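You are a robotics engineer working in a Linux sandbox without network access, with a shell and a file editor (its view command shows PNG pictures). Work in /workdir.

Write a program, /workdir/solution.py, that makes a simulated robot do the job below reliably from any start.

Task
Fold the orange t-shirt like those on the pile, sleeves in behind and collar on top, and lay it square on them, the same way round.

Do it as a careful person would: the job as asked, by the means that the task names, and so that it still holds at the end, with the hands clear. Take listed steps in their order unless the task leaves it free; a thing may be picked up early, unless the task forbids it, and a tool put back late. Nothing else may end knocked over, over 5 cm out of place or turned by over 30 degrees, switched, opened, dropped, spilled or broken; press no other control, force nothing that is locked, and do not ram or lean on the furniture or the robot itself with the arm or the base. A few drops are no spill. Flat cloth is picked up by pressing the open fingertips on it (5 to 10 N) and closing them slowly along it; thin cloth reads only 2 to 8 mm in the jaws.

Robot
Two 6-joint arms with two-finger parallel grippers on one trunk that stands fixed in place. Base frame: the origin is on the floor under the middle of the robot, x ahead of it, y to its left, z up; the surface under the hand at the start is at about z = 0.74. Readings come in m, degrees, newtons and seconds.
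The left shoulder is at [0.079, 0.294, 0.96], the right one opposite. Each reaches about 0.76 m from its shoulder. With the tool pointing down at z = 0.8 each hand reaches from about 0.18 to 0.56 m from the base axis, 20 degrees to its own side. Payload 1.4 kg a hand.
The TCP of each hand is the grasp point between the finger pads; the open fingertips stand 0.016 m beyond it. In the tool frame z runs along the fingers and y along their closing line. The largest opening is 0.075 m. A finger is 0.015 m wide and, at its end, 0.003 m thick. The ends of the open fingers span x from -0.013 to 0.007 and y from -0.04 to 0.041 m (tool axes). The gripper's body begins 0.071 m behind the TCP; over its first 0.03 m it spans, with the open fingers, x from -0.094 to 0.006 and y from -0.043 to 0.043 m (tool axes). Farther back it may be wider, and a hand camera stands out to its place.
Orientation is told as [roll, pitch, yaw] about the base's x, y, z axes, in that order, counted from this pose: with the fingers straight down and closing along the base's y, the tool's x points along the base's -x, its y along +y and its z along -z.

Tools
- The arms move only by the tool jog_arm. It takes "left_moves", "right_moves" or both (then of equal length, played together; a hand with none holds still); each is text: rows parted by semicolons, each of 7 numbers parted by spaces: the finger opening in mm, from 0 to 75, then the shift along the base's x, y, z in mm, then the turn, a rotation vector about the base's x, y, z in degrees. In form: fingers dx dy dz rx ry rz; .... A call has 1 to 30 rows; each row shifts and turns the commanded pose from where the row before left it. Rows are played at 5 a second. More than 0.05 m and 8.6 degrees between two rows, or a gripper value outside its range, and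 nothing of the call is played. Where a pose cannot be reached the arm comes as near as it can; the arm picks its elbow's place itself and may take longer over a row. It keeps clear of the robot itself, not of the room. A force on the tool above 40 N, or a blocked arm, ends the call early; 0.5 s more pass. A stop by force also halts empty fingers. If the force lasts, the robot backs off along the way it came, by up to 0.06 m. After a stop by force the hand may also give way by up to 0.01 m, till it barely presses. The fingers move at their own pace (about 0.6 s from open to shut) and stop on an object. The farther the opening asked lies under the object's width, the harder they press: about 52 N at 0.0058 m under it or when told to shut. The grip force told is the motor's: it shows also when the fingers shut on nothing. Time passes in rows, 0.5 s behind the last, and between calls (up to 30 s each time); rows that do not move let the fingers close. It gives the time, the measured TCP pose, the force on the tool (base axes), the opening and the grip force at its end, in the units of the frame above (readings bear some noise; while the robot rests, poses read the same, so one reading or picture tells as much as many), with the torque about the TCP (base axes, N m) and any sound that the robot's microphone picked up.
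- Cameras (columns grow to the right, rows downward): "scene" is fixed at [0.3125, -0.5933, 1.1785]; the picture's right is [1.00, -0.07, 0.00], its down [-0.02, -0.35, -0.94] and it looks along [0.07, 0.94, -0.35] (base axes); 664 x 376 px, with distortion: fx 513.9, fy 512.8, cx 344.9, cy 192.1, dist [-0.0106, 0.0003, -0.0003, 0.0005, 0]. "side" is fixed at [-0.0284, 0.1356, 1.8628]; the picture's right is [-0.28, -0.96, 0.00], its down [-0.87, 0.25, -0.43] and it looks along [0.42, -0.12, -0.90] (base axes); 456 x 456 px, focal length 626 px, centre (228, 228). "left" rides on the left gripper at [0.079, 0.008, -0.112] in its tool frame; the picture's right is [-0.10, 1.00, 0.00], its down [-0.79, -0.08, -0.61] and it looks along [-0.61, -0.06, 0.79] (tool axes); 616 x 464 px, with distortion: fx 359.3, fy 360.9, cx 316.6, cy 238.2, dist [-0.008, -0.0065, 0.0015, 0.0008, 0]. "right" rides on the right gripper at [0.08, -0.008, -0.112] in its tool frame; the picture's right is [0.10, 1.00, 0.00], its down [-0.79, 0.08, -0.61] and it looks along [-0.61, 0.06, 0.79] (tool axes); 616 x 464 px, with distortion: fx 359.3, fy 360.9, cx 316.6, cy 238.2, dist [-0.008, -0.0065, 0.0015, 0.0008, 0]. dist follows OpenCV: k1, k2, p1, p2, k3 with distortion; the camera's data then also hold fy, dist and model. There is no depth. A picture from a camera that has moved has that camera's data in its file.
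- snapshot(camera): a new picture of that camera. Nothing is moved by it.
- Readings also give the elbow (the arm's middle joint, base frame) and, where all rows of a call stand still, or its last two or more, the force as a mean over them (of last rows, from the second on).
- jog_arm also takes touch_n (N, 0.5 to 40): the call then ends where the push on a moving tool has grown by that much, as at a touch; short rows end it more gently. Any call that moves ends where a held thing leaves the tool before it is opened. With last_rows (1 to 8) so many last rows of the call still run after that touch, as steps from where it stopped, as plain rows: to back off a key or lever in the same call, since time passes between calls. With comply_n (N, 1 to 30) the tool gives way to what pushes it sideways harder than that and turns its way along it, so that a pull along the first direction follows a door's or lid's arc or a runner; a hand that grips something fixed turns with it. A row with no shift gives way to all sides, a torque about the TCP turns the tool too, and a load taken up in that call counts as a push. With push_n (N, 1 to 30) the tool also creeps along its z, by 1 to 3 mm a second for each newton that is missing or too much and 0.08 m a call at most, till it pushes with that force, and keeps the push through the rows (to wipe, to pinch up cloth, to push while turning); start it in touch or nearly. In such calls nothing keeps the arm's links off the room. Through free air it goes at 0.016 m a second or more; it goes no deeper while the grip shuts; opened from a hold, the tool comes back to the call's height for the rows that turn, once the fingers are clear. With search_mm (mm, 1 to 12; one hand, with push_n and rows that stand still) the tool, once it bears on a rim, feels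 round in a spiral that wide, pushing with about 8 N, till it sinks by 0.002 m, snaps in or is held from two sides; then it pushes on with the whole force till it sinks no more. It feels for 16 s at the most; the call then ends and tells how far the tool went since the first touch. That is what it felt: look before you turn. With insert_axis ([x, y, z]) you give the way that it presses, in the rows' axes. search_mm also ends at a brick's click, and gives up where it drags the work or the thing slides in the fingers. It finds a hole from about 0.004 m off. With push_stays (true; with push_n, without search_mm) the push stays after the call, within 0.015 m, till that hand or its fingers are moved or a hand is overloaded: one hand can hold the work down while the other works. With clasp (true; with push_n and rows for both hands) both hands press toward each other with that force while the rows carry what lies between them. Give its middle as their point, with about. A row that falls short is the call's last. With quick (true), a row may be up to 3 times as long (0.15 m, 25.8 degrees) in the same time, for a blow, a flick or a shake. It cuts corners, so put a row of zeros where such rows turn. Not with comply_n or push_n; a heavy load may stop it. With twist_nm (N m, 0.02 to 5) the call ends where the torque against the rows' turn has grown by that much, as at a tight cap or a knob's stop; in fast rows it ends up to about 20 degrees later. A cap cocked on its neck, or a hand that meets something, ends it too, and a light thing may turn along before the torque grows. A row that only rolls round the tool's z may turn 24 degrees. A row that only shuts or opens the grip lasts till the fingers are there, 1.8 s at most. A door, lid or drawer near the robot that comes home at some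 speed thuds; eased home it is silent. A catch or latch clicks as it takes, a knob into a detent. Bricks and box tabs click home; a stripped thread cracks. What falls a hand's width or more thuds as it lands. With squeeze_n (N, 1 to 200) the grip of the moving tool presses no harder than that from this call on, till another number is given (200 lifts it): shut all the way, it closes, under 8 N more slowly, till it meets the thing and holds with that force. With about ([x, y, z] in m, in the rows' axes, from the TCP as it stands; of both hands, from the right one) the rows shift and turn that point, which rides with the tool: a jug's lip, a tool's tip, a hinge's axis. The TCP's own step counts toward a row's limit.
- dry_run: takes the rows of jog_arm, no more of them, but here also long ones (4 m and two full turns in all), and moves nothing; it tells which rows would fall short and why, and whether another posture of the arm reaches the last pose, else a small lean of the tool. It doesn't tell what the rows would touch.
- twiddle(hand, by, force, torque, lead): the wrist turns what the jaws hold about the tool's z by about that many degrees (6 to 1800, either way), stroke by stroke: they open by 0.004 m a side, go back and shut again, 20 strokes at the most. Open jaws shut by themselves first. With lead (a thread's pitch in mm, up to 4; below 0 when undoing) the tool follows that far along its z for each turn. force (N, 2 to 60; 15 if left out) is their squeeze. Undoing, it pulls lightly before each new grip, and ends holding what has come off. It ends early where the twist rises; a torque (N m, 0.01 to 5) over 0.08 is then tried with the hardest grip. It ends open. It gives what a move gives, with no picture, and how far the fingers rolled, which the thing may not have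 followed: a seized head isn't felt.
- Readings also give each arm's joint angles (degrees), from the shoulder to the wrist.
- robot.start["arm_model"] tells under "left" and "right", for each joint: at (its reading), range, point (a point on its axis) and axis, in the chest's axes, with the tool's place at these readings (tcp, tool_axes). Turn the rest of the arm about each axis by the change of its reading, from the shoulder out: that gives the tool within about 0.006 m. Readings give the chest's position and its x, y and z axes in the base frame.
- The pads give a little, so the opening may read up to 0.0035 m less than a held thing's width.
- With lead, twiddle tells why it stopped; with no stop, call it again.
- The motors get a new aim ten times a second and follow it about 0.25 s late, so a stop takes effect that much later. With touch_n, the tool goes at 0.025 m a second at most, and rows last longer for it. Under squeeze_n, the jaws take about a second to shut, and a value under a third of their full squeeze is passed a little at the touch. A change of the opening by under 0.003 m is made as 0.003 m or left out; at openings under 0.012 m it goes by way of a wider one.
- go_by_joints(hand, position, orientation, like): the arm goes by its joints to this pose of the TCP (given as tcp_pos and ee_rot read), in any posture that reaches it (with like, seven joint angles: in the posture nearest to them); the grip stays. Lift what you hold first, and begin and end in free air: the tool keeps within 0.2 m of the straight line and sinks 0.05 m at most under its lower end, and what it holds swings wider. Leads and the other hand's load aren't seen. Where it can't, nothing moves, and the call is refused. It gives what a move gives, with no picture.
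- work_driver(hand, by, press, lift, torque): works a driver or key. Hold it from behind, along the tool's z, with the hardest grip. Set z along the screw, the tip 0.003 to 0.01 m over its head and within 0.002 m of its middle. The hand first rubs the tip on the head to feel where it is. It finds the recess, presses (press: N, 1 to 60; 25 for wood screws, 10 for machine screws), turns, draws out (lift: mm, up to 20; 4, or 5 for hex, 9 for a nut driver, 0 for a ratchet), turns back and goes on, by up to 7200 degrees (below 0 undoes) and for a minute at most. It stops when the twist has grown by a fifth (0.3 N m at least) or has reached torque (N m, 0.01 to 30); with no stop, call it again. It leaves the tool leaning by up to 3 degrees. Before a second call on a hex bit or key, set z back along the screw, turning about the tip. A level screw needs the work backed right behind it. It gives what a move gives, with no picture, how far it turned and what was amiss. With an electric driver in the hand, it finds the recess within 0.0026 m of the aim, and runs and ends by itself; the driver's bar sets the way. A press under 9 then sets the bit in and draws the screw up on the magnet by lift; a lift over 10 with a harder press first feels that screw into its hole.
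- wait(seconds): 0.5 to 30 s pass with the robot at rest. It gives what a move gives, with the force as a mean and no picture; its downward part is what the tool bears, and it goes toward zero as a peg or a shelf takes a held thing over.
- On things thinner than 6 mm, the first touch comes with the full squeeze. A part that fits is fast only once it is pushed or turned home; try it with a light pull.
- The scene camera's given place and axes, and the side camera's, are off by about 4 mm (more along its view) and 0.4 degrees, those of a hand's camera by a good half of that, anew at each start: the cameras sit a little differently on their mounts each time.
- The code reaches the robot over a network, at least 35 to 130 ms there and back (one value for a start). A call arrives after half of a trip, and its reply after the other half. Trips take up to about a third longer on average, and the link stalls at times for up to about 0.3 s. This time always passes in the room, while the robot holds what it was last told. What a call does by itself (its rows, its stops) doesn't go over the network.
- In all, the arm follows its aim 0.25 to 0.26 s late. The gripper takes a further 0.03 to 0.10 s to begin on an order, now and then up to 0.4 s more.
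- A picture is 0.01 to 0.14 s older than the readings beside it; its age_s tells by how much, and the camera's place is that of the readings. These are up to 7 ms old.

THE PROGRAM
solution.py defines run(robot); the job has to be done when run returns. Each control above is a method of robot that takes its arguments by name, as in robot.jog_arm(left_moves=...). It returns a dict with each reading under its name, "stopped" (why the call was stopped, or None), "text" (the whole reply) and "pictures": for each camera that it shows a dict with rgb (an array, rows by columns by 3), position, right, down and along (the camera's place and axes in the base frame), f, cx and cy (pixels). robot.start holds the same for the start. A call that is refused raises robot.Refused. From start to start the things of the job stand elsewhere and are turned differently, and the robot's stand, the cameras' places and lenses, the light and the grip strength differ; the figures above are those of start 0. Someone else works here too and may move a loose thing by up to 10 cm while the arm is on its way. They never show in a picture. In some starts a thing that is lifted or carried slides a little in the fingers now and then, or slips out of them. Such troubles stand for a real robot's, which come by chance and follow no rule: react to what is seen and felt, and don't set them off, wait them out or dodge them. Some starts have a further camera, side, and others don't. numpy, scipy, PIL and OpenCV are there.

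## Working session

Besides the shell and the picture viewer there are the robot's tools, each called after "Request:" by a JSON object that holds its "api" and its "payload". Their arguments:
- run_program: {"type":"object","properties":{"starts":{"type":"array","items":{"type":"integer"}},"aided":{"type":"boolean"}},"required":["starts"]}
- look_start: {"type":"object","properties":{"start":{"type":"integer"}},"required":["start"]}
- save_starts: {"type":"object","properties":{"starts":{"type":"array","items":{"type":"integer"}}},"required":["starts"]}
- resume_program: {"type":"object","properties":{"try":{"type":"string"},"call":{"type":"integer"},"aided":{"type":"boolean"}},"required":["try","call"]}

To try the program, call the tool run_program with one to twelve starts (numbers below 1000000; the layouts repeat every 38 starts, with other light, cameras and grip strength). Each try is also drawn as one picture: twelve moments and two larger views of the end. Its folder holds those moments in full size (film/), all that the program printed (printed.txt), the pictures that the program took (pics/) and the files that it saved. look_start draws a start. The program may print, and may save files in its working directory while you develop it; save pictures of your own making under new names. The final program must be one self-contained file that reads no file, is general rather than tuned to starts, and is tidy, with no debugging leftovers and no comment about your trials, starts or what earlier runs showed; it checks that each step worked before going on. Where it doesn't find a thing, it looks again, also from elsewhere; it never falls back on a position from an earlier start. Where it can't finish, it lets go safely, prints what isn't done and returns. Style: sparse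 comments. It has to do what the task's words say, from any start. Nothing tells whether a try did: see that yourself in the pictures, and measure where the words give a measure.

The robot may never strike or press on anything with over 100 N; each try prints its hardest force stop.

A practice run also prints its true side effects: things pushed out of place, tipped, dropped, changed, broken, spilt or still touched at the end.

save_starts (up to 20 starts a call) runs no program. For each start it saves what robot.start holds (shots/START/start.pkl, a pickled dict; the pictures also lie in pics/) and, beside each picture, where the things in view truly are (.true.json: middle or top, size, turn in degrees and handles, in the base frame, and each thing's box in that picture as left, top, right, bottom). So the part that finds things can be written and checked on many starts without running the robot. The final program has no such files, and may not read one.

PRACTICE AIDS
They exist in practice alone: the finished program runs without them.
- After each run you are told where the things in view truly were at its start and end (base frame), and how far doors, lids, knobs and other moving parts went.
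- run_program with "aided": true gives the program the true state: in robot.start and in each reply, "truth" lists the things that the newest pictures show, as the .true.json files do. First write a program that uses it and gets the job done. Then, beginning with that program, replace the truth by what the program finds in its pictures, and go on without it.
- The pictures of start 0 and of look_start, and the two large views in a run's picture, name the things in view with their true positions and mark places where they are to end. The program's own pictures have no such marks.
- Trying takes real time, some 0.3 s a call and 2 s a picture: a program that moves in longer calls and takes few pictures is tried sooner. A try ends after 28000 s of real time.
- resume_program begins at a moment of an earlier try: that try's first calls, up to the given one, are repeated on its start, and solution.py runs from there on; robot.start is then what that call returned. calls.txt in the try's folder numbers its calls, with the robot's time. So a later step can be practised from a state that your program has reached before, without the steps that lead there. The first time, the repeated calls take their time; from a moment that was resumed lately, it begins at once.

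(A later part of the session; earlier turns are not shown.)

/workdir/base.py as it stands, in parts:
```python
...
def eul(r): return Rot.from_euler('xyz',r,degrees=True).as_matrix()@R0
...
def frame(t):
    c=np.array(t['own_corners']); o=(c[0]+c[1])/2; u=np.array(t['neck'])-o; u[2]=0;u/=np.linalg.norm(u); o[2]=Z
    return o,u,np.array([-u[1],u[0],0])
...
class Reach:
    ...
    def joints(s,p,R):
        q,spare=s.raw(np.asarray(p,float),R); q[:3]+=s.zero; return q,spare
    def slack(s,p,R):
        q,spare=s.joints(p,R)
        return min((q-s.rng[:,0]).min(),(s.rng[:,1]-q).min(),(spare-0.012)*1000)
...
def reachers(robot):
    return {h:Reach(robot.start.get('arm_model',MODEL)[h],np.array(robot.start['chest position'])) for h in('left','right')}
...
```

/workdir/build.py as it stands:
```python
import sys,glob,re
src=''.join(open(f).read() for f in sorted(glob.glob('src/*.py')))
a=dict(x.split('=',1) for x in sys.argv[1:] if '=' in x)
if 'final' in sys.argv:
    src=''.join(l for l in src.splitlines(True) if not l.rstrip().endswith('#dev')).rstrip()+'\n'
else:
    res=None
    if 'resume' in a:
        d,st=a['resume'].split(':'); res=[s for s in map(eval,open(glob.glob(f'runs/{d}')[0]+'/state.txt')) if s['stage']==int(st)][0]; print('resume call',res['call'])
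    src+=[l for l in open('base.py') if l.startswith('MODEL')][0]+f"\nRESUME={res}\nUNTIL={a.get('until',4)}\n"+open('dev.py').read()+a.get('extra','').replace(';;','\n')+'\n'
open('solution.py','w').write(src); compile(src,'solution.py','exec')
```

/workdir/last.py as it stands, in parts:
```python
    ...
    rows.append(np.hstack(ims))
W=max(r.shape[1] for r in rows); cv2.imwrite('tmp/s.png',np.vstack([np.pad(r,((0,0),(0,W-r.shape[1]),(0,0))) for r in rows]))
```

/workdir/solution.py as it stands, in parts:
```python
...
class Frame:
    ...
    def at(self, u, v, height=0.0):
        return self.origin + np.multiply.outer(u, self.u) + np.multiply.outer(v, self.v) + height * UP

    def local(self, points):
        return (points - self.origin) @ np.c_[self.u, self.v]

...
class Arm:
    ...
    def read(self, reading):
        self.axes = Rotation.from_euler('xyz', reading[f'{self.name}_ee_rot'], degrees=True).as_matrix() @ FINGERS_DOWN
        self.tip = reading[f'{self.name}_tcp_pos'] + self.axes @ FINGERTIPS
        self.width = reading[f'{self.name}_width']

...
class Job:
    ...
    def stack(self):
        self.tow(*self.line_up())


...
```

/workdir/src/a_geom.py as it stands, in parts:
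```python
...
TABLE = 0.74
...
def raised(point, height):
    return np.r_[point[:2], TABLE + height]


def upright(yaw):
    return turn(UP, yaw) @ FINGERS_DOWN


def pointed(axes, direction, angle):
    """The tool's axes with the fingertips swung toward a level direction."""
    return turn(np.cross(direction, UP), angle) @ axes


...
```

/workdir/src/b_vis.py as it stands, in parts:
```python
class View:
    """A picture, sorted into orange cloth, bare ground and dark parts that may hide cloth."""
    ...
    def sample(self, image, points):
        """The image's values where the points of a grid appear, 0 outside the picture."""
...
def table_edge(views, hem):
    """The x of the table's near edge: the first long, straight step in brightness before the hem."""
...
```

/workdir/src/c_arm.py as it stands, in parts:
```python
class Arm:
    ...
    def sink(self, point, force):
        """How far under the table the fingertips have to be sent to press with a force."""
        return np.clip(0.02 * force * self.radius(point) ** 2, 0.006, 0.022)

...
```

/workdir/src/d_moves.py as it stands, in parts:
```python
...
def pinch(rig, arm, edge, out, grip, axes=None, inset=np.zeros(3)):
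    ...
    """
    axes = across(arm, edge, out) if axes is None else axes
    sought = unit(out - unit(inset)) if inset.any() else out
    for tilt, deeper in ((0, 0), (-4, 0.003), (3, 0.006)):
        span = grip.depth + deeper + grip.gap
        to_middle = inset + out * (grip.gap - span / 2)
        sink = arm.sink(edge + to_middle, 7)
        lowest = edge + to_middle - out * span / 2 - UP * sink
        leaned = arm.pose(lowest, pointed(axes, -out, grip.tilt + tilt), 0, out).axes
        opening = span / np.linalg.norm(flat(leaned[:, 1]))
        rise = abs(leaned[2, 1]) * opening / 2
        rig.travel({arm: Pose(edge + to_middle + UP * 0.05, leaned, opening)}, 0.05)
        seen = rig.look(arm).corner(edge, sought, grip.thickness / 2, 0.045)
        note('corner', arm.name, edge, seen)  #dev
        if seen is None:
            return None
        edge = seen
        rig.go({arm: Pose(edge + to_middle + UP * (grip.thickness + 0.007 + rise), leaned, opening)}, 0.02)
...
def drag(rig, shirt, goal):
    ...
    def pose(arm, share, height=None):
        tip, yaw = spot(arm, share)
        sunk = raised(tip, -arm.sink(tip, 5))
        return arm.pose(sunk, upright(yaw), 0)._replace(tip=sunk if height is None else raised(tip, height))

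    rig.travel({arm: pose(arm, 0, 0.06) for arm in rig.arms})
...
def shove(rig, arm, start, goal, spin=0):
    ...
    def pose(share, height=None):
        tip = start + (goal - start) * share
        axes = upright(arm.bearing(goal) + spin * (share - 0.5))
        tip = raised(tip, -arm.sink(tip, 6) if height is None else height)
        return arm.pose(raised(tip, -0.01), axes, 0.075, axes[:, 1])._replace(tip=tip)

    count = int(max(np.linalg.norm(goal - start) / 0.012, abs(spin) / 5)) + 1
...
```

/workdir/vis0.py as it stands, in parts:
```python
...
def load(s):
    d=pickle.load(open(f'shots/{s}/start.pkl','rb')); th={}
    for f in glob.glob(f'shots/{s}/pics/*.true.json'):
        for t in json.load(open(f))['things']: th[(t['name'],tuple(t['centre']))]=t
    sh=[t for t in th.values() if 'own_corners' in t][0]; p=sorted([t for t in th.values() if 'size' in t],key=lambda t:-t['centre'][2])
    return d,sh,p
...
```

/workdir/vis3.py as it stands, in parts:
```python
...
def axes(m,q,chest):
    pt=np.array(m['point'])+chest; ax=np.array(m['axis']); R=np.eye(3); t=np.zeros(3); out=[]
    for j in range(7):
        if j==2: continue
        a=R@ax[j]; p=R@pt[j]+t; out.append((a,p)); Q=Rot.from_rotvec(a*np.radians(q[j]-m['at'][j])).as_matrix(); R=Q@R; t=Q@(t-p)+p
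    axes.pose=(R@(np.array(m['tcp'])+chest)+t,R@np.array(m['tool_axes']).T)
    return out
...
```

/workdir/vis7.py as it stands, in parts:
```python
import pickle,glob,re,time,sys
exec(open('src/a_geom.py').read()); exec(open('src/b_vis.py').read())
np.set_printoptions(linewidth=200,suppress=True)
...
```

```bash
cd /workdir; cat > mock2.py <<'E'
import sys,os,numpy as np,cv2,time
from scipy.spatial.transform import Rotation as Rot
import base
from vis0 import load,frame,proj
src=open('solution.py').read()
MOUNT={'left':([0.079,0.008,-0.112],[[-0.10,1,0],[-0.79,-0.08,-0.61],[-0.61,-0.06,0.79]]),'right':([0.08,-0.008,-0.112],[[0.10,1,0],[-0.79,0.08,-0.61],[-0.61,0.06,0.79]])}
def one(n):
    g={}; exec(compile(src,'solution.py','exec'),g); F=g['Frame']
    d,sh,p=load(n); o,u,v=frame(sh)
    W=dict(f=F(o,g['heading_of'](u)),o=g['SHIRT'].outline.copy(),pile=F(np.array(p[0]['centre']),p[0]['yaw']+90) if p else F(np.array([0.44,-0.45,0]),5),h=0.003)
    def after(obj,name,fn):
        old=getattr(obj,name) if not isinstance(obj,dict) else obj[name]
        def new(*a,**k): r=old(*a,**k); fn(*a,**k); return r
        obj.__setitem__(name,new) if isinstance(obj,dict) else setattr(obj,name,new)
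    after(g,'drag',lambda rig,s,goal:W.update(f=goal))
    def hem(job,arm,c): m=(W['o'][:,0]<0.1)&(W['o'][:,1]*arm.side>0.09); W['o'][m,1]=0.09*arm.side
    def sl(job,arm,c,e): m=(W['o'][:,1]*arm.side>0.09); W['o'][m,1]=0.092*arm.side; W['o'][m,0]=np.minimum(W['o'][m,0]*1.06,0.428)
    after(g['Job'],'fold_hem',hem); after(g['Job'],'fold_in',sl)
    after(g['Job'],'bring_over',lambda *a:W.update(f=F(W['f'].at(0.11,0),180+W['f'].yaw),o=np.array([(-.11,-.095),(-.11,.095),(.11,.088),(.11,-.088)]),h=0.012))
    def sv(rig,arm,a,b,spin=0): W['f']=F(W['f'].origin+b-a,W['f'].yaw+spin*0.88)
    after(g,'shove',sv); after(g['Job'],'tow',lambda *a:W.update(f=W['pile'],h=0.05))
    class Mock:
        class Refused(Exception): pass
        def __init__(s):
            s.start=d; s.st=dict(d); s.K=base.reachers(s); s.t=0; s.n=0; s.pics=0; s.said=set()
            s.p={h:np.array(d[h+'_tcp_pos']) for h in('left','right')}; s.R={h:base.eul(d[h+'_ee_rot']) for h in s.p}
        def warn(s,*a):
            who=[sys._getframe(i).f_code.co_name for i in (4,5,6)]; k=(a[0],s.n)
            if k not in s.said: s.said.add(k); print(' ',n,s.n,who,*a)
        def jog_arm(s,**kw):
            s.n+=1
            for h in s.p:
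                if h+'_moves' not in kw: continue
                rows=kw[h+'_moves'].split(';'); assert len(rows)<=30
                for i,r in enumerate(rows):
                    r=np.array(r.split(),float); assert np.linalg.norm(r[1:4])<=50.0 and np.linalg.norm(r[4:])<=8.6,(s.n,i,r)
                    s.p[h]=s.p[h]+r[1:4]/1000; s.R[h]=Rot.from_rotvec(r[4:],degrees=True).as_matrix()@s.R[h]
                    sl=s.K[h].slack(s.p[h],s.R[h])
                    if sl<0: s.warn('slack',h,i,round(sl,1),s.p[h].round(3),s.K[h].joints(s.p[h],s.R[h])[0].round())
                    c=s.p[h]+s.R[h]@[0.08,0,-0.112]; over=np.abs(W['pile'].local(c)).max()<0.14
                    if (c[0]<0.12 and c[2]<0.9) or (c[0]<0.17 and c[2]<0.865) or c[2]<(0.815 if over else 0.765): s.warn('camera',h,i,c.round(3))
                    s.st[h+'_width']=max(r[0]/1000,0.003)
                s.st[h+'_tcp_pos']=list(s.p[h].round(4)); s.st[h+'_ee_rot']=list(Rot.from_matrix(s.R[h]@base.R0).as_euler('xyz',degrees=True).round(1))
            s.t+=len(rows)*0.2+0.6; s.st['time_s']=round(s.t,1)
            return dict(s.st)
        def snapshot(s,camera):
            s.n+=1; s.pics+=1; c=dict(d['pictures'][camera])
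            if camera in MOUNT:
                A=Rot.from_matrix(np.array(MOUNT[camera][1])).as_matrix()@s.R[camera].T
                c.update(position=s.p[camera]+s.R[camera]@MOUNT[camera][0],right=A[0],down=A[1],along=A[2])
                H,Wd=c['rgb'].shape[:2]; x,y=np.meshgrid((np.arange(Wd)-c['cx'])/c['f'],(np.arange(H)-c['cy'])/c['fy']); c['dist']=[0]*5
                ray=np.stack([x,y,x*0+1],-1)@A; im=np.full((H,Wd,3),200,np.uint8)
                for f,o,h in [(W['pile'],g['PILE'].outline,z) for z in(0.01,0.02,0.032)]+[(W['f'],W['o'],W['h'])]:
                    P=c['position']+ray*((0.74+h-c['position'][2])/np.minimum(ray[...,2],-1e-3))[...,None]; L=(f.local(P)*1000+600).astype(np.float32)
                    m=np.zeros((1200,1200),np.uint8); cv2.fillPoly(m,[(o*1000+600).astype(np.int32)],1)
                    im[cv2.remap(m,L[...,0],L[...,1],cv2.INTER_NEAREST)>0]=(200,100,40)
                c['rgb']=im
            return dict(pictures={camera:c})
    m=Mock(); t0=time.time(); g['run'](m); print(n,'sim',round(m.t),'calls',m.n,'pics',m.pics,'cpu',round(time.time()-t0),[l[2:-1] for l in open('log.txt') if l.startswith(('# plan','# UNR','# Trace'))])
    os.rename('log.txt','mocklog.txt')
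os.chdir('tmp'); _l=load
def load(n):
    os.chdir('..'); r=_l(n); os.chdir('tmp'); return r
for n in (sys.argv[1:] or range(38)): one(int(n))
E
python3 mock2.py 0 6; grep '^#' tmp/mocklog.txt | cut -c1-160; tail -12 tmp/mocklog.txt | cut -c1-160
```

```text
  0 78 ['travel', 'pinch', 'bring_over'] slack right 5 -0.4 [ 0.642 -0.088  0.801] [ 71.  38.  37.  13. -12.]
0 sim 200 calls 124 pics 44 cpu 4 ['plan 1.080 <0.370 -0.076 -68.1> [0.113 -0.081]']
  6 10 ['travel', 'drag', 'new'] slack left 14 -2.0 [ 0.451 -0.005  0.816] [ 68.  36.  74.  -0. -50.]
6 sim 217 calls 132 pics 45 cpu 5 ['plan 0.965 <0.382 -0.234 -40.0> [0.113 -0.081]']
# shirt <0.324 -0.163 16.4> 1.000 [[0.050 -0.038 0.069] [-0.098 0.051 0.042]] 
# pile <0.511 -0.570 -24.1> 1.000 
# pile <0.511 -0.570 -24.1> 1.000 
# edge 0.223 goal <0.231 0.000 0.0>
# hover 1.000 [0.000 0.041]
# shirt <0.230 -0.000 0.0> 1.000 [[0.060 -0.081 -0.010] [-0.007 0.116 0.034]] 
# STAGE 1 call 19 {}
# corner right [0.231 -0.167 0.740] [0.231 -0.167 0.740]
# profile right [0.098 0.122 0.152 0.242 0.206] 0.258 0.340
# corner right [0.567 -0.258 0.740] [0.570 -0.259 0.740]
# profile right [0.090 0.092 0.092 0.092 0.092] 0.092 0.426
# left half <0.231 -0.001 0.0> 0.964 [0.001 0.030]
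# corner left [0.231 0.166 0.740] [0.231 0.166 0.740]
# profile left [0.100 0.122 0.152 0.240 0.210] 0.258 0.336
# corner left [0.568 0.257 0.740] [0.570 0.259 0.740]
# profile left [0.092 0.092 0.092 0.094 0.092] 0.094 0.226
# STAGE 2 call 73 {}
# strip <0.451 -0.001 0.0> [0.437 0.186]
# corner right [0.656 -0.092 0.740] [0.658 -0.092 0.740]
# corner left [0.656 0.092 0.740] [0.658 0.092 0.740]
# strip <0.339 0.000 -1.0> [0.225 0.176]
# STAGE 3 call 96 {}
# pile <0.511 -0.570 -24.0> 1.000 
# plan 0.965 <0.382 -0.234 -40.0> [0.113 -0.081]
# packet <0.398 -0.059 316.8> 0.834 [0.009 3.159] 
# packet <0.386 -0.237 317.2> 0.906 [0.005 0.335] 
# corner right [0.414 -0.374 0.740] [0.410 -0.363 0.740]
# STAGE 4 call 125 {}
# END None None
120 192.2 pinch tow r [0.405 -0.335 0.722] err [0 0 0] [15  0 12] F [ 0 -1 -1] w 0.003
121 193.0 pinch tow r [0.405 -0.335 0.740] err [0 0 0] [15  0 12] F [ 0 -1 -1] w 0.003
122 199.6 carry tow r [0.557 -0.649 0.798] err [0 0 0] [-22 -18  38] F [ 0 -1 -1] w 0.003
123 200.8 carry tow r [0.567 -0.666 0.796] err [0 0 0] [-26 -17  38] F [ 0 -1 -1] w 0.003
125 203.0 tow new r [0.582 -0.692 0.886] err [0 0 0] [-38 -14  36] F [ 0 -1 -1] w 0.026
# STAGE 4 call 125 {}
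126 205.6 travel overlook r [0.447 -0.542 0.950] err [0 0 0] [ -2 -10 -24] F [ 0 -1 -1] w 0.075
128 208.6 travel inspect r [0.429 -0.654 0.910] err [0 0 0] [-10  -1  41] F [ 0 -1 -1] w 0.075
130 213.2 travel inspect r [0.519 -0.453 0.910] err [0 0 0] [  6  -2 -89] F [ 0 -1 -1] w 0.075
# END None None
132 217.4 travel park r [0.320 -0.360 0.930] err [0 0 0] [ 0  0 30] F [ 0 -1 -1] w 0.003
132 217.4 travel park l [0.320 0.360 0.930] err [0 0 0] [  0   0 -30] F [-1  1  0] w 0.003
```

```bash
cd /workdir; python3 - <<'E'
s=open('src/d_moves.py').read()
s=s.replace("""        leaned = arm.pose(lowest, pointed(axes, -out, grip.tilt + tilt), 0, out).axes
""","""        leaned = pointed(axes, -out, grip.tilt + tilt)
        for tip in (lowest, raised(lowest, 0.04)):
            leaned = arm.pose(tip, leaned, 0, out).axes
""")
s=s.replace("""        sunk = raised(tip, -arm.sink(tip, 5))
        return arm.pose(sunk, upright(yaw), 0)._replace(tip=sunk if height is None else raised(tip, height))
""","""        return arm.pose(raised(tip, -arm.sink(tip, 5) if height is None else height), upright(yaw), 0)
""")
s=s.replace("""        tip = raised(tip, -arm.sink(tip, 6) if height is None else height)
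        return arm.pose(raised(tip, -0.01), axes, 0.075, axes[:, 1])._replace(tip=tip)
""","""        return arm.pose(raised(tip, -arm.sink(tip, 6) if height is None else height), axes, 0.075, axes[:, 1])
""")
open('src/d_moves.py','w').write(s)
E
python3 build.py; (python3 mock2.py $(seq 0 37) 2>&1) | cut -c1-170
```

```text
0 sim 200 calls 124 pics 44 cpu 5 ['plan 1.074 <0.370 -0.077 -68.1> [0.114 -0.081]']
1 sim 215 calls 133 pics 46 cpu 5 ['plan 1.393 <0.371 0.016 -79.1> [0.114 -0.081]']
  2 41 ['carry', 'fold_in', 'new'] camera right 19 [0.469 0.039 0.76 ]
  2 42 ['fold_in', 'new', 'fold_side'] camera right 0 [0.469 0.043 0.76 ]
  2 69 ['carry', 'fold_in', 'new'] camera left 19 [ 0.469 -0.04   0.76 ]
  2 70 ['fold_in', 'new', 'fold_side'] camera left 0 [ 0.469 -0.044  0.76 ]
  2 81 ['go', 'pinch', 'bring_over'] camera right 1 [ 0.585 -0.171  0.761]
  2 83 ['pinch', 'bring_over', 'new'] camera right 0 [ 0.584 -0.17   0.735]
  2 84 ['pinch', 'bring_over', 'new'] camera right 0 [ 0.576 -0.158  0.756]
  2 88 ['go', 'pinch', 'bring_over'] camera left 1 [0.585 0.174 0.761]
  2 90 ['pinch', 'bring_over', 'new'] camera left 0 [0.584 0.173 0.735]
  2 91 ['pinch', 'bring_over', 'new'] camera left 0 [0.576 0.161 0.756]
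  2 114 ['travel', 'pinch', 'tow'] slack right 7 -3.4 [ 0.6   -0.34   0.803] [ 71.  35.  60.  21. -21.]
  2 116 ['go', 'pinch', 'tow'] slack right 0 -9.9 [ 0.608 -0.347  0.787] [ 78.  24.  64.  22. -22.]
  2 117 ['go', 'pinch', 'tow'] slack right 0 -9.3 [ 0.608 -0.347  0.782] [ 78.  25.  63.  22. -22.]
  2 117 ['go', 'pinch', 'tow'] camera right 9 [ 0.503 -0.398  0.813]
  2 119 ['pinch', 'tow', 'new'] slack right 0 -5.2 [ 0.607 -0.345  0.735] [ 80.  32.  54.  22. -21.]
  2 119 ['pinch', 'tow', 'new'] camera right 0 [ 0.502 -0.396  0.808]
2 sim 217 calls 131 pics 45 cpu 5 ['plan 1.319 <0.583 -0.194 59.0> [-0.110 -0.092]']
  3 117 ['go', 'pinch', 'tow'] slack right 0 -4.9 [ 0.544 -0.386  0.797] [72. 33. 72. 15. -8.]
  3 118 ['go', 'pinch', 'tow'] slack right 0 -10.6 [ 0.551 -0.388  0.784] [79. 22. 76. 15. -8.]
  3 120 ['pinch', 'tow', 'new'] slack right 0 -6.8 [ 0.551 -0.386  0.737] [80. 30. 67. 15. -8.]
  3 121 ['pinch', 'tow', 'new'] slack right 0 -5.2 [ 0.553 -0.37   0.755] [77. 32. 67. 15. -6.]
3 sim 215 calls 132 pics 45 cpu 5 ['plan 0.663 <0.577 -0.238 42.0> [-0.113 -0.088]']
  4 114 ['travel', 'pinch', 'tow'] slack right 7 -1.6 [ 0.591 -0.284  0.804] [ 69.  37.  61.  20. -18.]
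  4 116 ['go', 'pinch', 'tow'] slack right 0 -7.3 [ 0.599 -0.291  0.787] [ 75.  29.  63.  20. -18.]
  4 117 ['go', 'pinch', 'tow'] slack right 0 -6.7 [ 0.599 -0.291  0.783] [ 75.  30.  62.  20. -18.]
  4 117 ['go', 'pinch', 'tow'] camera right 10 [ 0.5   -0.346  0.815]
  4 119 ['pinch', 'tow', 'new'] slack right 0 -2.5 [ 0.598 -0.289  0.736] [ 78.  36.  54.  20. -18.]
  4 119 ['pinch', 'tow', 'new'] camera right 0 [ 0.499 -0.344  0.814]
4 sim 213 calls 131 pics 45 cpu 5 ['plan 1.243 <0.567 -0.139 63.0> [-0.112 -0.088]']
  5 114 ['travel', 'pinch', 'tow'] slack right 7 -3.3 [ 0.604 -0.276  0.803] [ 71.  35.  60.  24. -28.]
  5 116 ['go', 'pinch', 'tow'] slack right 0 -8.0 [ 0.609 -0.28   0.795] [ 75.  28.  63.  24. -28.]
  5 117 ['go', 'pinch', 'tow'] slack right 0 -12.3 [ 0.615 -0.285  0.782] [ 84.  14.  69.  25. -29.]
  5 117 ['go', 'pinch', 'tow'] camera right 8 [ 0.521 -0.361  0.811]
  5 119 ['pinch', 'tow', 'new'] slack right 0 -8.1 [ 0.614 -0.283  0.735] [ 82.  28.  56.  25. -29.]
  5 119 ['pinch', 'tow', 'new'] camera right 0 [ 0.52  -0.359  0.801]
  5 120 ['pinch', 'tow', 'new'] slack right 0 -0.5 [ 0.607 -0.269  0.753] [ 75.  38.  52.  24. -27.]
5 sim 210 calls 131 pics 45 cpu 5 ['plan 1.203 <0.553 -0.144 73.0> [-0.110 -0.090]']
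6 sim 217 calls 132 pics 45 cpu 5 ['plan 0.962 <0.382 -0.234 -40.0> [0.113 -0.081]']
  7 116 ['go', 'pinch', 'tow'] slack right 0 -3.1 [ 0.593 -0.409  0.795] [ 71.  35.  59.  23. -24.]
  7 117 ['go', 'pinch', 'tow'] slack right 0 -7.4 [ 0.598 -0.414  0.782] [ 76.  29.  61.  23. -25.]
  7 117 ['go', 'pinch', 'tow'] camera right 8 [ 0.487 -0.458  0.814]
  7 119 ['pinch', 'tow', 'new'] slack right 0 -3.2 [ 0.597 -0.412  0.735] [ 78.  35.  52.  23. -24.]
  7 119 ['pinch', 'tow', 'new'] camera right 0 [ 0.487 -0.456  0.804]
  7 127 ['travel', 'inspect', 'run'] slack right 6 -7.0 [ 0.463 -0.647  0.942] [ 57.  30.  82.   1. -90.]
  7 129 ['travel', 'inspect', 'run'] slack right 0 -71.5 [ 0.49  -0.688  0.926] [  69.   14.   97.    0. -118.]
7 sim 216 calls 131 pics 45 cpu 5 ['plan 0.819 <0.584 -0.259 55.0> [-0.110 -0.092]', 'UNREACHABLE right [0.491 -0.685 0.910]', 'UNREACHABLE right [0.491 -0.685 0.910]', '
8 sim 213 calls 132 pics 45 cpu 4 ['plan 0.458 <0.351 -0.119 -36.1> [0.111 -0.083]']
  9 81 ['go', 'pinch', 'bring_over'] camera right 6 [ 0.559 -0.17   0.763]
  9 83 ['pinch', 'bring_over', 'new'] camera right 0 [ 0.558 -0.169  0.758]
  9 88 ['go', 'pinch', 'bring_over'] camera left 6 [0.559 0.17  0.763]
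  9 90 ['pinch', 'bring_over', 'new'] camera left 0 [0.558 0.168 0.758]
  9 135 ['travel', 'inspect', 'run'] slack right 10 -1.2 [ 0.419 -0.6    0.926] [  41.   62.   78.   -0. -119.]
  9 137 ['travel', 'inspect', 'run'] slack right 0 -1.2 [ 0.419 -0.6    0.926] [  41.   62.   78.   -0. -119.]
9 sim 227 calls 139 pics 46 cpu 5 ['plan 0.220 <0.566 -0.195 34.9> [-0.110 -0.090]', 'UNREACHABLE right [0.419 -0.597 0.910]', 'UNREACHABLE right [0.419 -0.597 0.910]', '
  10 85 ['travel', 'pinch', 'bring_over'] slack left 5 -0.3 [0.642 0.09  0.801] [ 71.  38.  37. -14.  12.]
  10 116 ['go', 'pinch', 'tow'] slack right 0 -0.7 [ 0.563 -0.306  0.789] [ 71.  38.  66.  16. -12.]
  10 117 ['go', 'pinch', 'tow'] slack right 0 -0.1 [ 0.563 -0.306  0.784] [ 71.  38.  65.  16. -12.]
10 sim 212 calls 131 pics 45 cpu 5 ['plan 0.894 <0.555 -0.151 53.0> [-0.110 -0.091]']
  11 116 ['go', 'pinch', 'tow'] slack right 0 -6.9 [ 0.564 -0.305  0.789] [ 75.  30.  71.  16. -11.]
  11 117 ['go', 'pinch', 'tow'] slack right 0 -6.3 [ 0.564 -0.305  0.784] [ 75.  31.  70.  16. -11.]
  11 119 ['pinch', 'tow', 'new'] slack right 0 -2.2 [ 0.563 -0.303  0.737] [ 77.  36.  62.  16. -11.]
11 sim 215 calls 131 pics 45 cpu 5 ['plan 0.905 <0.554 -0.151 52.9> [-0.109 -0.090]']
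  12 83 ['pinch', 'bring_over', 'new'] camera right 5 [ 0.535 -0.155  0.765]
  12 90 ['pinch', 'bring_over', 'new'] camera left 5 [0.535 0.156 0.765]
  12 114 ['travel', 'pinch', 'tow'] slack right 7 -4.6 [ 0.607 -0.325  0.803] [ 72.  33.  60.  24. -26.]
  12 116 ['go', 'pinch', 'tow'] slack right 0 -9.6 [ 0.613 -0.33   0.795] [ 77.  25.  63.  24. -26.]
  12 117 ['go', 'pinch', 'tow'] slack right 0 -14.2 [ 0.618 -0.335  0.782] [ 84.  14.  68.  24. -27.]
  12 117 ['go', 'pinch', 'tow'] camera right 8 [ 0.516 -0.399  0.811]
  12 119 ['pinch', 'tow', 'new'] slack right 0 -10.2 [ 0.618 -0.333  0.735] [ 84.  23.  58.  24. -27.]
  12 119 ['pinch', 'tow', 'new'] camera right 0 [ 0.515 -0.397  0.801]
  12 120 ['pinch', 'tow', 'new'] slack right 0 -3.1 [ 0.613 -0.318  0.753] [ 76.  35.  53.  24. -25.]
  12 129 ['travel', 'inspect', 'run'] slack right 6 -0.4 [ 0.45  -0.553  0.926] [ 54.  38.  85.  -1. -49.]
12 sim 214 calls 131 pics 45 cpu 5 ['plan 1.358 <0.574 -0.187 66.0> [-0.110 -0.090]']
  13 74 ['go', 'pinch', 'bring_over'] camera right 6 [ 0.539 -0.135  0.762]
  13 76 ['pinch', 'bring_over', 'new'] camera right 0 [ 0.538 -0.133  0.762]
  13 78 ['travel', 'pinch', 'bring_over'] slack left 5 -0.5 [0.645 0.126 0.801] [ 71.  38.  40. -15.  16.]
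  13 109 ['go', 'pinch', 'tow'] slack right 0 -1.8 [ 0.582 -0.163  0.795] [ 71.  37.  58.  20. -17.]
  13 110 ['go', 'pinch', 'tow'] slack right 0 -5.9 [ 0.589 -0.166  0.782] [ 75.  31.  60.  20. -17.]
  13 110 ['go', 'pinch', 'tow'] camera right 10 [ 0.502 -0.242  0.811]
  13 112 ['pinch', 'tow', 'new'] slack right 0 -1.9 [ 0.588 -0.164  0.736] [ 77.  36.  52.  20. -17.]
  13 112 ['pinch', 'tow', 'new'] camera right 0 [ 0.501 -0.24   0.811]
13 sim 196 calls 124 pics 44 cpu 5 ['plan 1.245 <0.520 -0.028 75.0> [-0.110 -0.089]']
  14 142 ['travel', 'inspect', 'run'] slack right 8 -7.2 [ 0.428 -0.656  0.934] [  58.   29.   91.    0. -116.]
  14 144 ['travel', 'inspect', 'run'] slack right 0 -23.6 [ 0.443 -0.674  0.926] [  67.   14.   99.    0. -130.]
14 sim 239 calls 146 pics 47 cpu 5 ['plan 0.114 <0.580 -0.269 23.9> [-0.110 -0.091]', 'UNREACHABLE right [0.443 -0.671 0.910]', 'UNREACHABLE right [0.443 -0.671 0.910]', 
15 sim 209 calls 131 pics 45 cpu 5 ['plan 1.148 <0.321 -0.060 -69.1> [0.113 -0.081]']
16 sim 240 calls 146 pics 47 cpu 5 ['plan 0.876 <0.641 -0.191 10.0> [-0.111 -0.089]']
  17 134 ['travel', 'inspect', 'run'] slack right 7 -4.8 [ 0.483 -0.569  0.938] [  55.   33.   89.    0. -100.]
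  17 136 ['travel', 'inspect', 'run'] slack right 0 -28.6 [ 0.507 -0.594  0.926] [  67.   14.   99.    0. -121.]
17 sim 222 calls 138 pics 46 cpu 5 ['plan 0.516 <0.576 -0.166 50.9> [-0.113 -0.089]', 'UNREACHABLE right [0.507 -0.591 0.910]', 'UNREACHABLE right [0.507 -0.591 0.910]', 
  18 114 ['go', 'pinch', 'tow'] slack right 0 -2.9 [ 0.592 -0.307  0.796] [ 71.  35.  62.  20. -19.]
  18 115 ['go', 'pinch', 'tow'] slack right 0 -6.8 [ 0.597 -0.311  0.783] [ 75.  30.  63.  20. -20.]
  18 115 ['go', 'pinch', 'tow'] camera right 10 [ 0.498 -0.365  0.815]
  18 117 ['pinch', 'tow', 'new'] slack right 0 -2.5 [ 0.597 -0.309  0.736] [ 78.  36.  55.  20. -20.]
  18 117 ['pinch', 'tow', 'new'] camera right 0 [ 0.497 -0.364  0.814]
18 sim 214 calls 129 pics 44 cpu 4 ['plan 1.166 <0.564 -0.159 60.9> [-0.110 -0.092]']
  19 42 ['fold_in', 'new', 'fold_side'] camera right 4 [0.414 0.097 0.764]
  19 80 ['go', 'pinch', 'bring_over'] slack right 0 -0.3 [ 0.642 -0.063  0.783] [ 73.  38.  32.  12. -10.]
  19 81 ['go', 'pinch', 'bring_over'] slack right 0 -1.5 [ 0.644 -0.061  0.761] [ 77.  37.  31.  12. -10.]
  19 83 ['pinch', 'bring_over', 'new'] slack right 0 -0.8 [ 0.643 -0.059  0.73 ] [ 80.  38.  27.  12. -10.]
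19 sim 239 calls 146 pics 47 cpu 5 ['plan 0.853 <0.624 -0.115 10.9> [-0.110 -0.090]']
  20 117 ['go', 'pinch', 'tow'] slack right 0 -7.5 [ 0.572 -0.435  0.788] [ 75.  29.  66.  19. -16.]
  20 118 ['go', 'pinch', 'tow'] slack right 0 -6.9 [ 0.572 -0.435  0.783] [ 75.  30.  65.  19. -16.]
  20 120 ['pinch', 'tow', 'new'] slack right 0 -2.7 [ 0.572 -0.433  0.736] [ 78.  36.  57.  18. -16.]
20 sim 219 calls 132 pics 45 cpu 5 ['plan 1.153 <0.590 -0.282 43.9> [-0.111 -0.091]']
21 sim 240 calls 146 pics 47 cpu 5 ['plan 0.525 <0.559 -0.244 24.0> [-0.109 -0.091]']
  22 129 ['travel', 'inspect', 'run'] slack right 5 -0.7 [ 0.463 -0.528  0.926] [ 54.  38.  86.  -1. -50.]
22 sim 209 calls 131 pics 45 cpu 5 ['plan 1.367 <0.377 -0.131 -64.0> [0.111 -0.085]']
  23 116 ['go', 'pinch', 'tow'] slack right 0 -6.8 [ 0.574 -0.285  0.788] [ 74.  30.  69.  17. -13.]
  23 117 ['go', 'pinch', 'tow'] slack right 0 -6.3 [ 0.574 -0.285  0.784] [ 75.  31.  68.  17. -13.]
  23 119 ['pinch', 'tow', 'new'] slack right 0 -2.1 [ 0.574 -0.283  0.737] [ 77.  36.  60.  17. -12.]
23 sim 214 calls 131 pics 45 cpu 5 ['plan 1.301 <0.553 -0.131 58.9> [-0.113 -0.088]']
24 sim 212 calls 131 pics 45 cpu 5 ['plan 1.184 <0.391 -0.133 -67.0> [0.111 -0.083]']
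25 sim 238 calls 146 pics 47 cpu 5 ['plan 0.455 <0.582 -0.187 15.0> [-0.113 -0.089]']
26 sim 238 calls 146 pics 47 cpu 6 ['plan 0.404 <0.582 -0.180 23.0> [-0.112 -0.088]']
  27 135 ['travel', 'inspect', 'run'] slack right 10 -0.8 [ 0.264 -0.6    0.926] [  16.   99.   65.    0. -119.]
  27 137 ['travel', 'inspect', 'run'] slack right 0 -0.8 [ 0.264 -0.6    0.926] [  16.   99.   65.    0. -119.]
27 sim 229 calls 139 pics 46 cpu 5 ['plan 0.077 <0.551 -0.230 4.0> [-0.110 -0.091]', 'UNREACHABLE right [0.265 -0.597 0.910]', 'UNREACHABLE right [0.265 -0.597 0.910]', '
  28 116 ['go', 'pinch', 'tow'] slack right 0 -2.0 [ 0.566 -0.372  0.796] [ 70.  36.  66.  18. -16.]
  28 117 ['go', 'pinch', 'tow'] slack right 0 -5.3 [ 0.57  -0.376  0.784] [ 74.  32.  66.  18. -16.]
  28 119 ['pinch', 'tow', 'new'] slack right 0 -1.0 [ 0.57  -0.374  0.737] [ 77.  37.  58.  18. -16.]
28 sim 214 calls 131 pics 45 cpu 5 ['plan 0.795 <0.570 -0.221 49.9> [-0.110 -0.092]']
  29 78 ['travel', 'pinch', 'bring_over'] slack right 5 -0.5 [ 0.642 -0.092  0.801] [ 71.  38.  37.  14. -13.]
  29 80 ['go', 'pinch', 'bring_over'] slack right 0 -0.4 [ 0.644 -0.091  0.783] [ 73.  38.  35.  14. -13.]
  29 81 ['go', 'pinch', 'bring_over'] slack right 0 -0.6 [ 0.645 -0.09   0.761] [ 76.  38.  33.  14. -13.]
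  29 116 ['go', 'pinch', 'tow'] slack right 1 -4.0 [ 0.567 -0.288  0.789] [ 72.  34.  67.  16. -11.]
  29 117 ['go', 'pinch', 'tow'] slack right 0 -3.4 [ 0.567 -0.288  0.784] [ 73.  35.  67.  16. -11.]
29 sim 212 calls 131 pics 45 cpu 5 ['plan 0.764 <0.552 -0.134 54.9> [-0.110 -0.092]']
30 sim 223 calls 139 pics 46 cpu 4 ['plan 0.515 <0.545 -0.108 47.9> [-0.113 -0.089]']
  31 134 ['pinch', 'tow', 'new'] slack right 5 -0.4 [ 0.574 -0.219  0.735] [77. 38. 57. 13. 30.]
  31 135 ['pinch', 'tow', 'new'] slack right 0 -4.2 [ 0.577 -0.213  0.755] [77. 34. 62. 13. 31.]
31 sim 239 calls 146 pics 47 cpu 5 ['plan 0.746 <0.612 -0.113 23.0> [-0.110 -0.090]']
  32 135 ['travel', 'inspect', 'run'] slack right 9 -3.9 [ 0.433 -0.633  0.93 ] [  52.   41.   87.    0. -122.]
  32 137 ['travel', 'inspect', 'run'] slack right 0 -11.0 [ 0.441 -0.641  0.926] [  55.   36.   89.    0. -129.]
32 sim 227 calls 139 pics 46 cpu 5 ['plan 0.124 <0.574 -0.237 26.0> [-0.113 -0.089]', 'UNREACHABLE right [0.441 -0.638 0.910]', 'UNREACHABLE right [0.441 -0.638 0.910]', 
  33 115 ['travel', 'pinch', 'tow'] slack right 7 -0.7 [ 0.528 -0.455  0.805] [ 69.  38.  70.  16. -13.]
  33 117 ['go', 'pinch', 'tow'] slack right 0 -5.5 [ 0.533 -0.458  0.797] [ 73.  32.  72.  16. -13.]
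  33 118 ['go', 'pinch', 'tow'] slack right 0 -9.9 [ 0.538 -0.462  0.784] [ 78.  24.  74.  16. -14.]
  33 120 ['pinch', 'tow', 'new'] slack right 0 -5.8 [ 0.538 -0.46   0.737] [ 80.  32.  65.  16. -13.]
  33 121 ['pinch', 'tow', 'new'] slack right 0 -2.7 [ 0.541 -0.444  0.755] [ 76.  36.  64.  16. -12.]
  33 128 ['travel', 'inspect', 'run'] slack right 7 -8.6 [ 0.398 -0.688  0.938] [  58.   27.   91.    1. -105.]
  33 130 ['travel', 'inspect', 'run'] slack right 0 -39.6 [ 0.417 -0.718  0.926] [  68.   14.   99.    0. -126.]
33 sim 219 calls 132 pics 45 cpu 5 ['plan 0.395 <0.573 -0.314 39.0> [-0.114 -0.088]', 'UNREACHABLE right [0.418 -0.715 0.910]', 'UNREACHABLE right [0.418 -0.715 0.910]', 
  34 116 ['go', 'pinch', 'tow'] slack right 0 -1.9 [ 0.582 -0.304  0.788] [ 71.  37.  62.  19. -18.]
  34 117 ['go', 'pinch', 'tow'] slack right 0 -1.3 [ 0.582 -0.304  0.783] [ 71.  37.  62.  19. -18.]
34 sim 212 calls 131 pics 45 cpu 5 ['plan 0.937 <0.554 -0.151 60.9> [-0.113 -0.089]']
  35 128 ['travel', 'inspect', 'run'] slack right 10 -1.9 [ 0.367 -0.499  0.926] [  16.   98.   66.   -0. -120.]
  35 130 ['travel', 'inspect', 'run'] slack right 0 -1.9 [ 0.367 -0.499  0.926] [  16.   98.   66.   -0. -120.]
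35 sim 211 calls 132 pics 45 cpu 5 ['plan 0.115 <0.480 -0.044 36.0> [-0.112 -0.088]', 'UNREACHABLE right [0.367 -0.496 0.910]', 'UNREACHABLE right [0.367 -0.496 0.910]', 
36 sim 239 calls 146 pics 47 cpu 5 ['plan 0.633 <0.610 -0.239 13.9> [-0.110 -0.091]']
  37 37 ['go', 'pinch', 'fold_in'] camera right 4 [ 0.495 -0.184  0.815]
  37 39 ['pinch', 'fold_in', 'new'] camera right 0 [ 0.495 -0.182  0.805]
  37 41 ['carry', 'fold_in', 'new'] slack right 22 -19.0 [0.604 0.102 0.78 ] [ 87.  14.  38. -12.  38.]
  37 42 ['carry', 'fold_in', 'new'] slack right 0 -245.8 [0.614 0.121 0.775] [ 86.  14.  89. -12.  39.]
  37 43 ['fold_in', 'new', 'fold_side'] slack right 0 -243.0 [0.614 0.125 0.776] [ 86.  14.  88. -10.  38.]
  37 91 ['go', 'pinch', 'bring_over'] camera right 1 [ 0.58  -0.173  0.765]
  37 93 ['pinch', 'bring_over', 'new'] camera right 0 [ 0.579 -0.171  0.738]
  37 94 ['pinch', 'bring_over', 'new'] camera right 0 [ 0.571 -0.159  0.76 ]
  37 98 ['go', 'pinch', 'bring_over'] camera left 1 [0.581 0.173 0.765]
  37 100 ['pinch', 'bring_over', 'new'] camera left 0 [0.58  0.171 0.738]
  37 101 ['pinch', 'bring_over', 'new'] camera left 0 [0.572 0.159 0.76 ]
  37 102 ['carry', 'bring_over', 'new'] camera right 2 [ 0.539 -0.17   0.81 ]
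37 sim 232 calls 141 pics 47 cpu 5 ['UNREACHABLE right [0.617 0.117 0.760]', 'UNREACHABLE right [0.617 0.121 0.760]', 'UNREACHABLE right [0.617 0.125 0.760]', 'UNREACHABL
```

```bash
cd /workdir; cat > tmp/t.py <<'E'
import sys; sys.path.insert(0,'.')
exec(open('src/a_geom.py').read()); exec(open('src/b_vis.py').read())
from vis0 import load
ims=[];out=[]
for s in range(38):
    d,sh,p=load(s); c=np.array(sh['own_corners']); hem=min(c[0,0],c[1,0]); V=[View(d['pictures'][k]) for k in('scene','side')]
    e=table_edge(V,hem); out.append(f'{s}:{e:.3f}')
    if e>0.21:
        X,Y=np.meshgrid(np.arange(0.36,0.1,-0.002),np.arange(0.3,-0.3,-0.002),indexing='ij'); Pt=np.stack([X,Y,X*0+TABLE],-1)
        row=np.hstack([v.sample(v.rgb,Pt) for v in V])[...,::-1].copy(); cv2.putText(row,out[-1],(4,14),0,0.5,(0,255,0),1)
        for x in (0,290,590): cv2.line(row,(x,int((0.36-e)/0.002)),(x+14,int((0.36-e)/0.002)),(255,255,0),1)
        ims.append(row)
print(*out)
if len(ims)%2: ims.append(ims[0]*0)
cv2.imwrite('tmp/s.png',np.vstack([np.hstack(ims[i:i+2]) for i in range(0,len(ims),2)]))
E
python3 tmp/t.py
```

```text
0:0.223 1:0.221 2:0.277 3:0.163 4:0.224 5:0.172 6:0.223 7:0.220 8:0.177 9:0.247 10:0.171 11:0.223 12:0.229 13:0.227 14:0.173 15:0.170 16:0.166 17:0.171 18:0.227 19:0.176 20:0.172 21:0.226 22:0.218 23:0.220 24:0.225 25:0.184 26:0.224 27:0.154 28:0.220 29:0.224 30:0.222 31:0.226 32:0.173 33:0.173 34:0.223 35:0.177 36:0.166 37:0.273
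```

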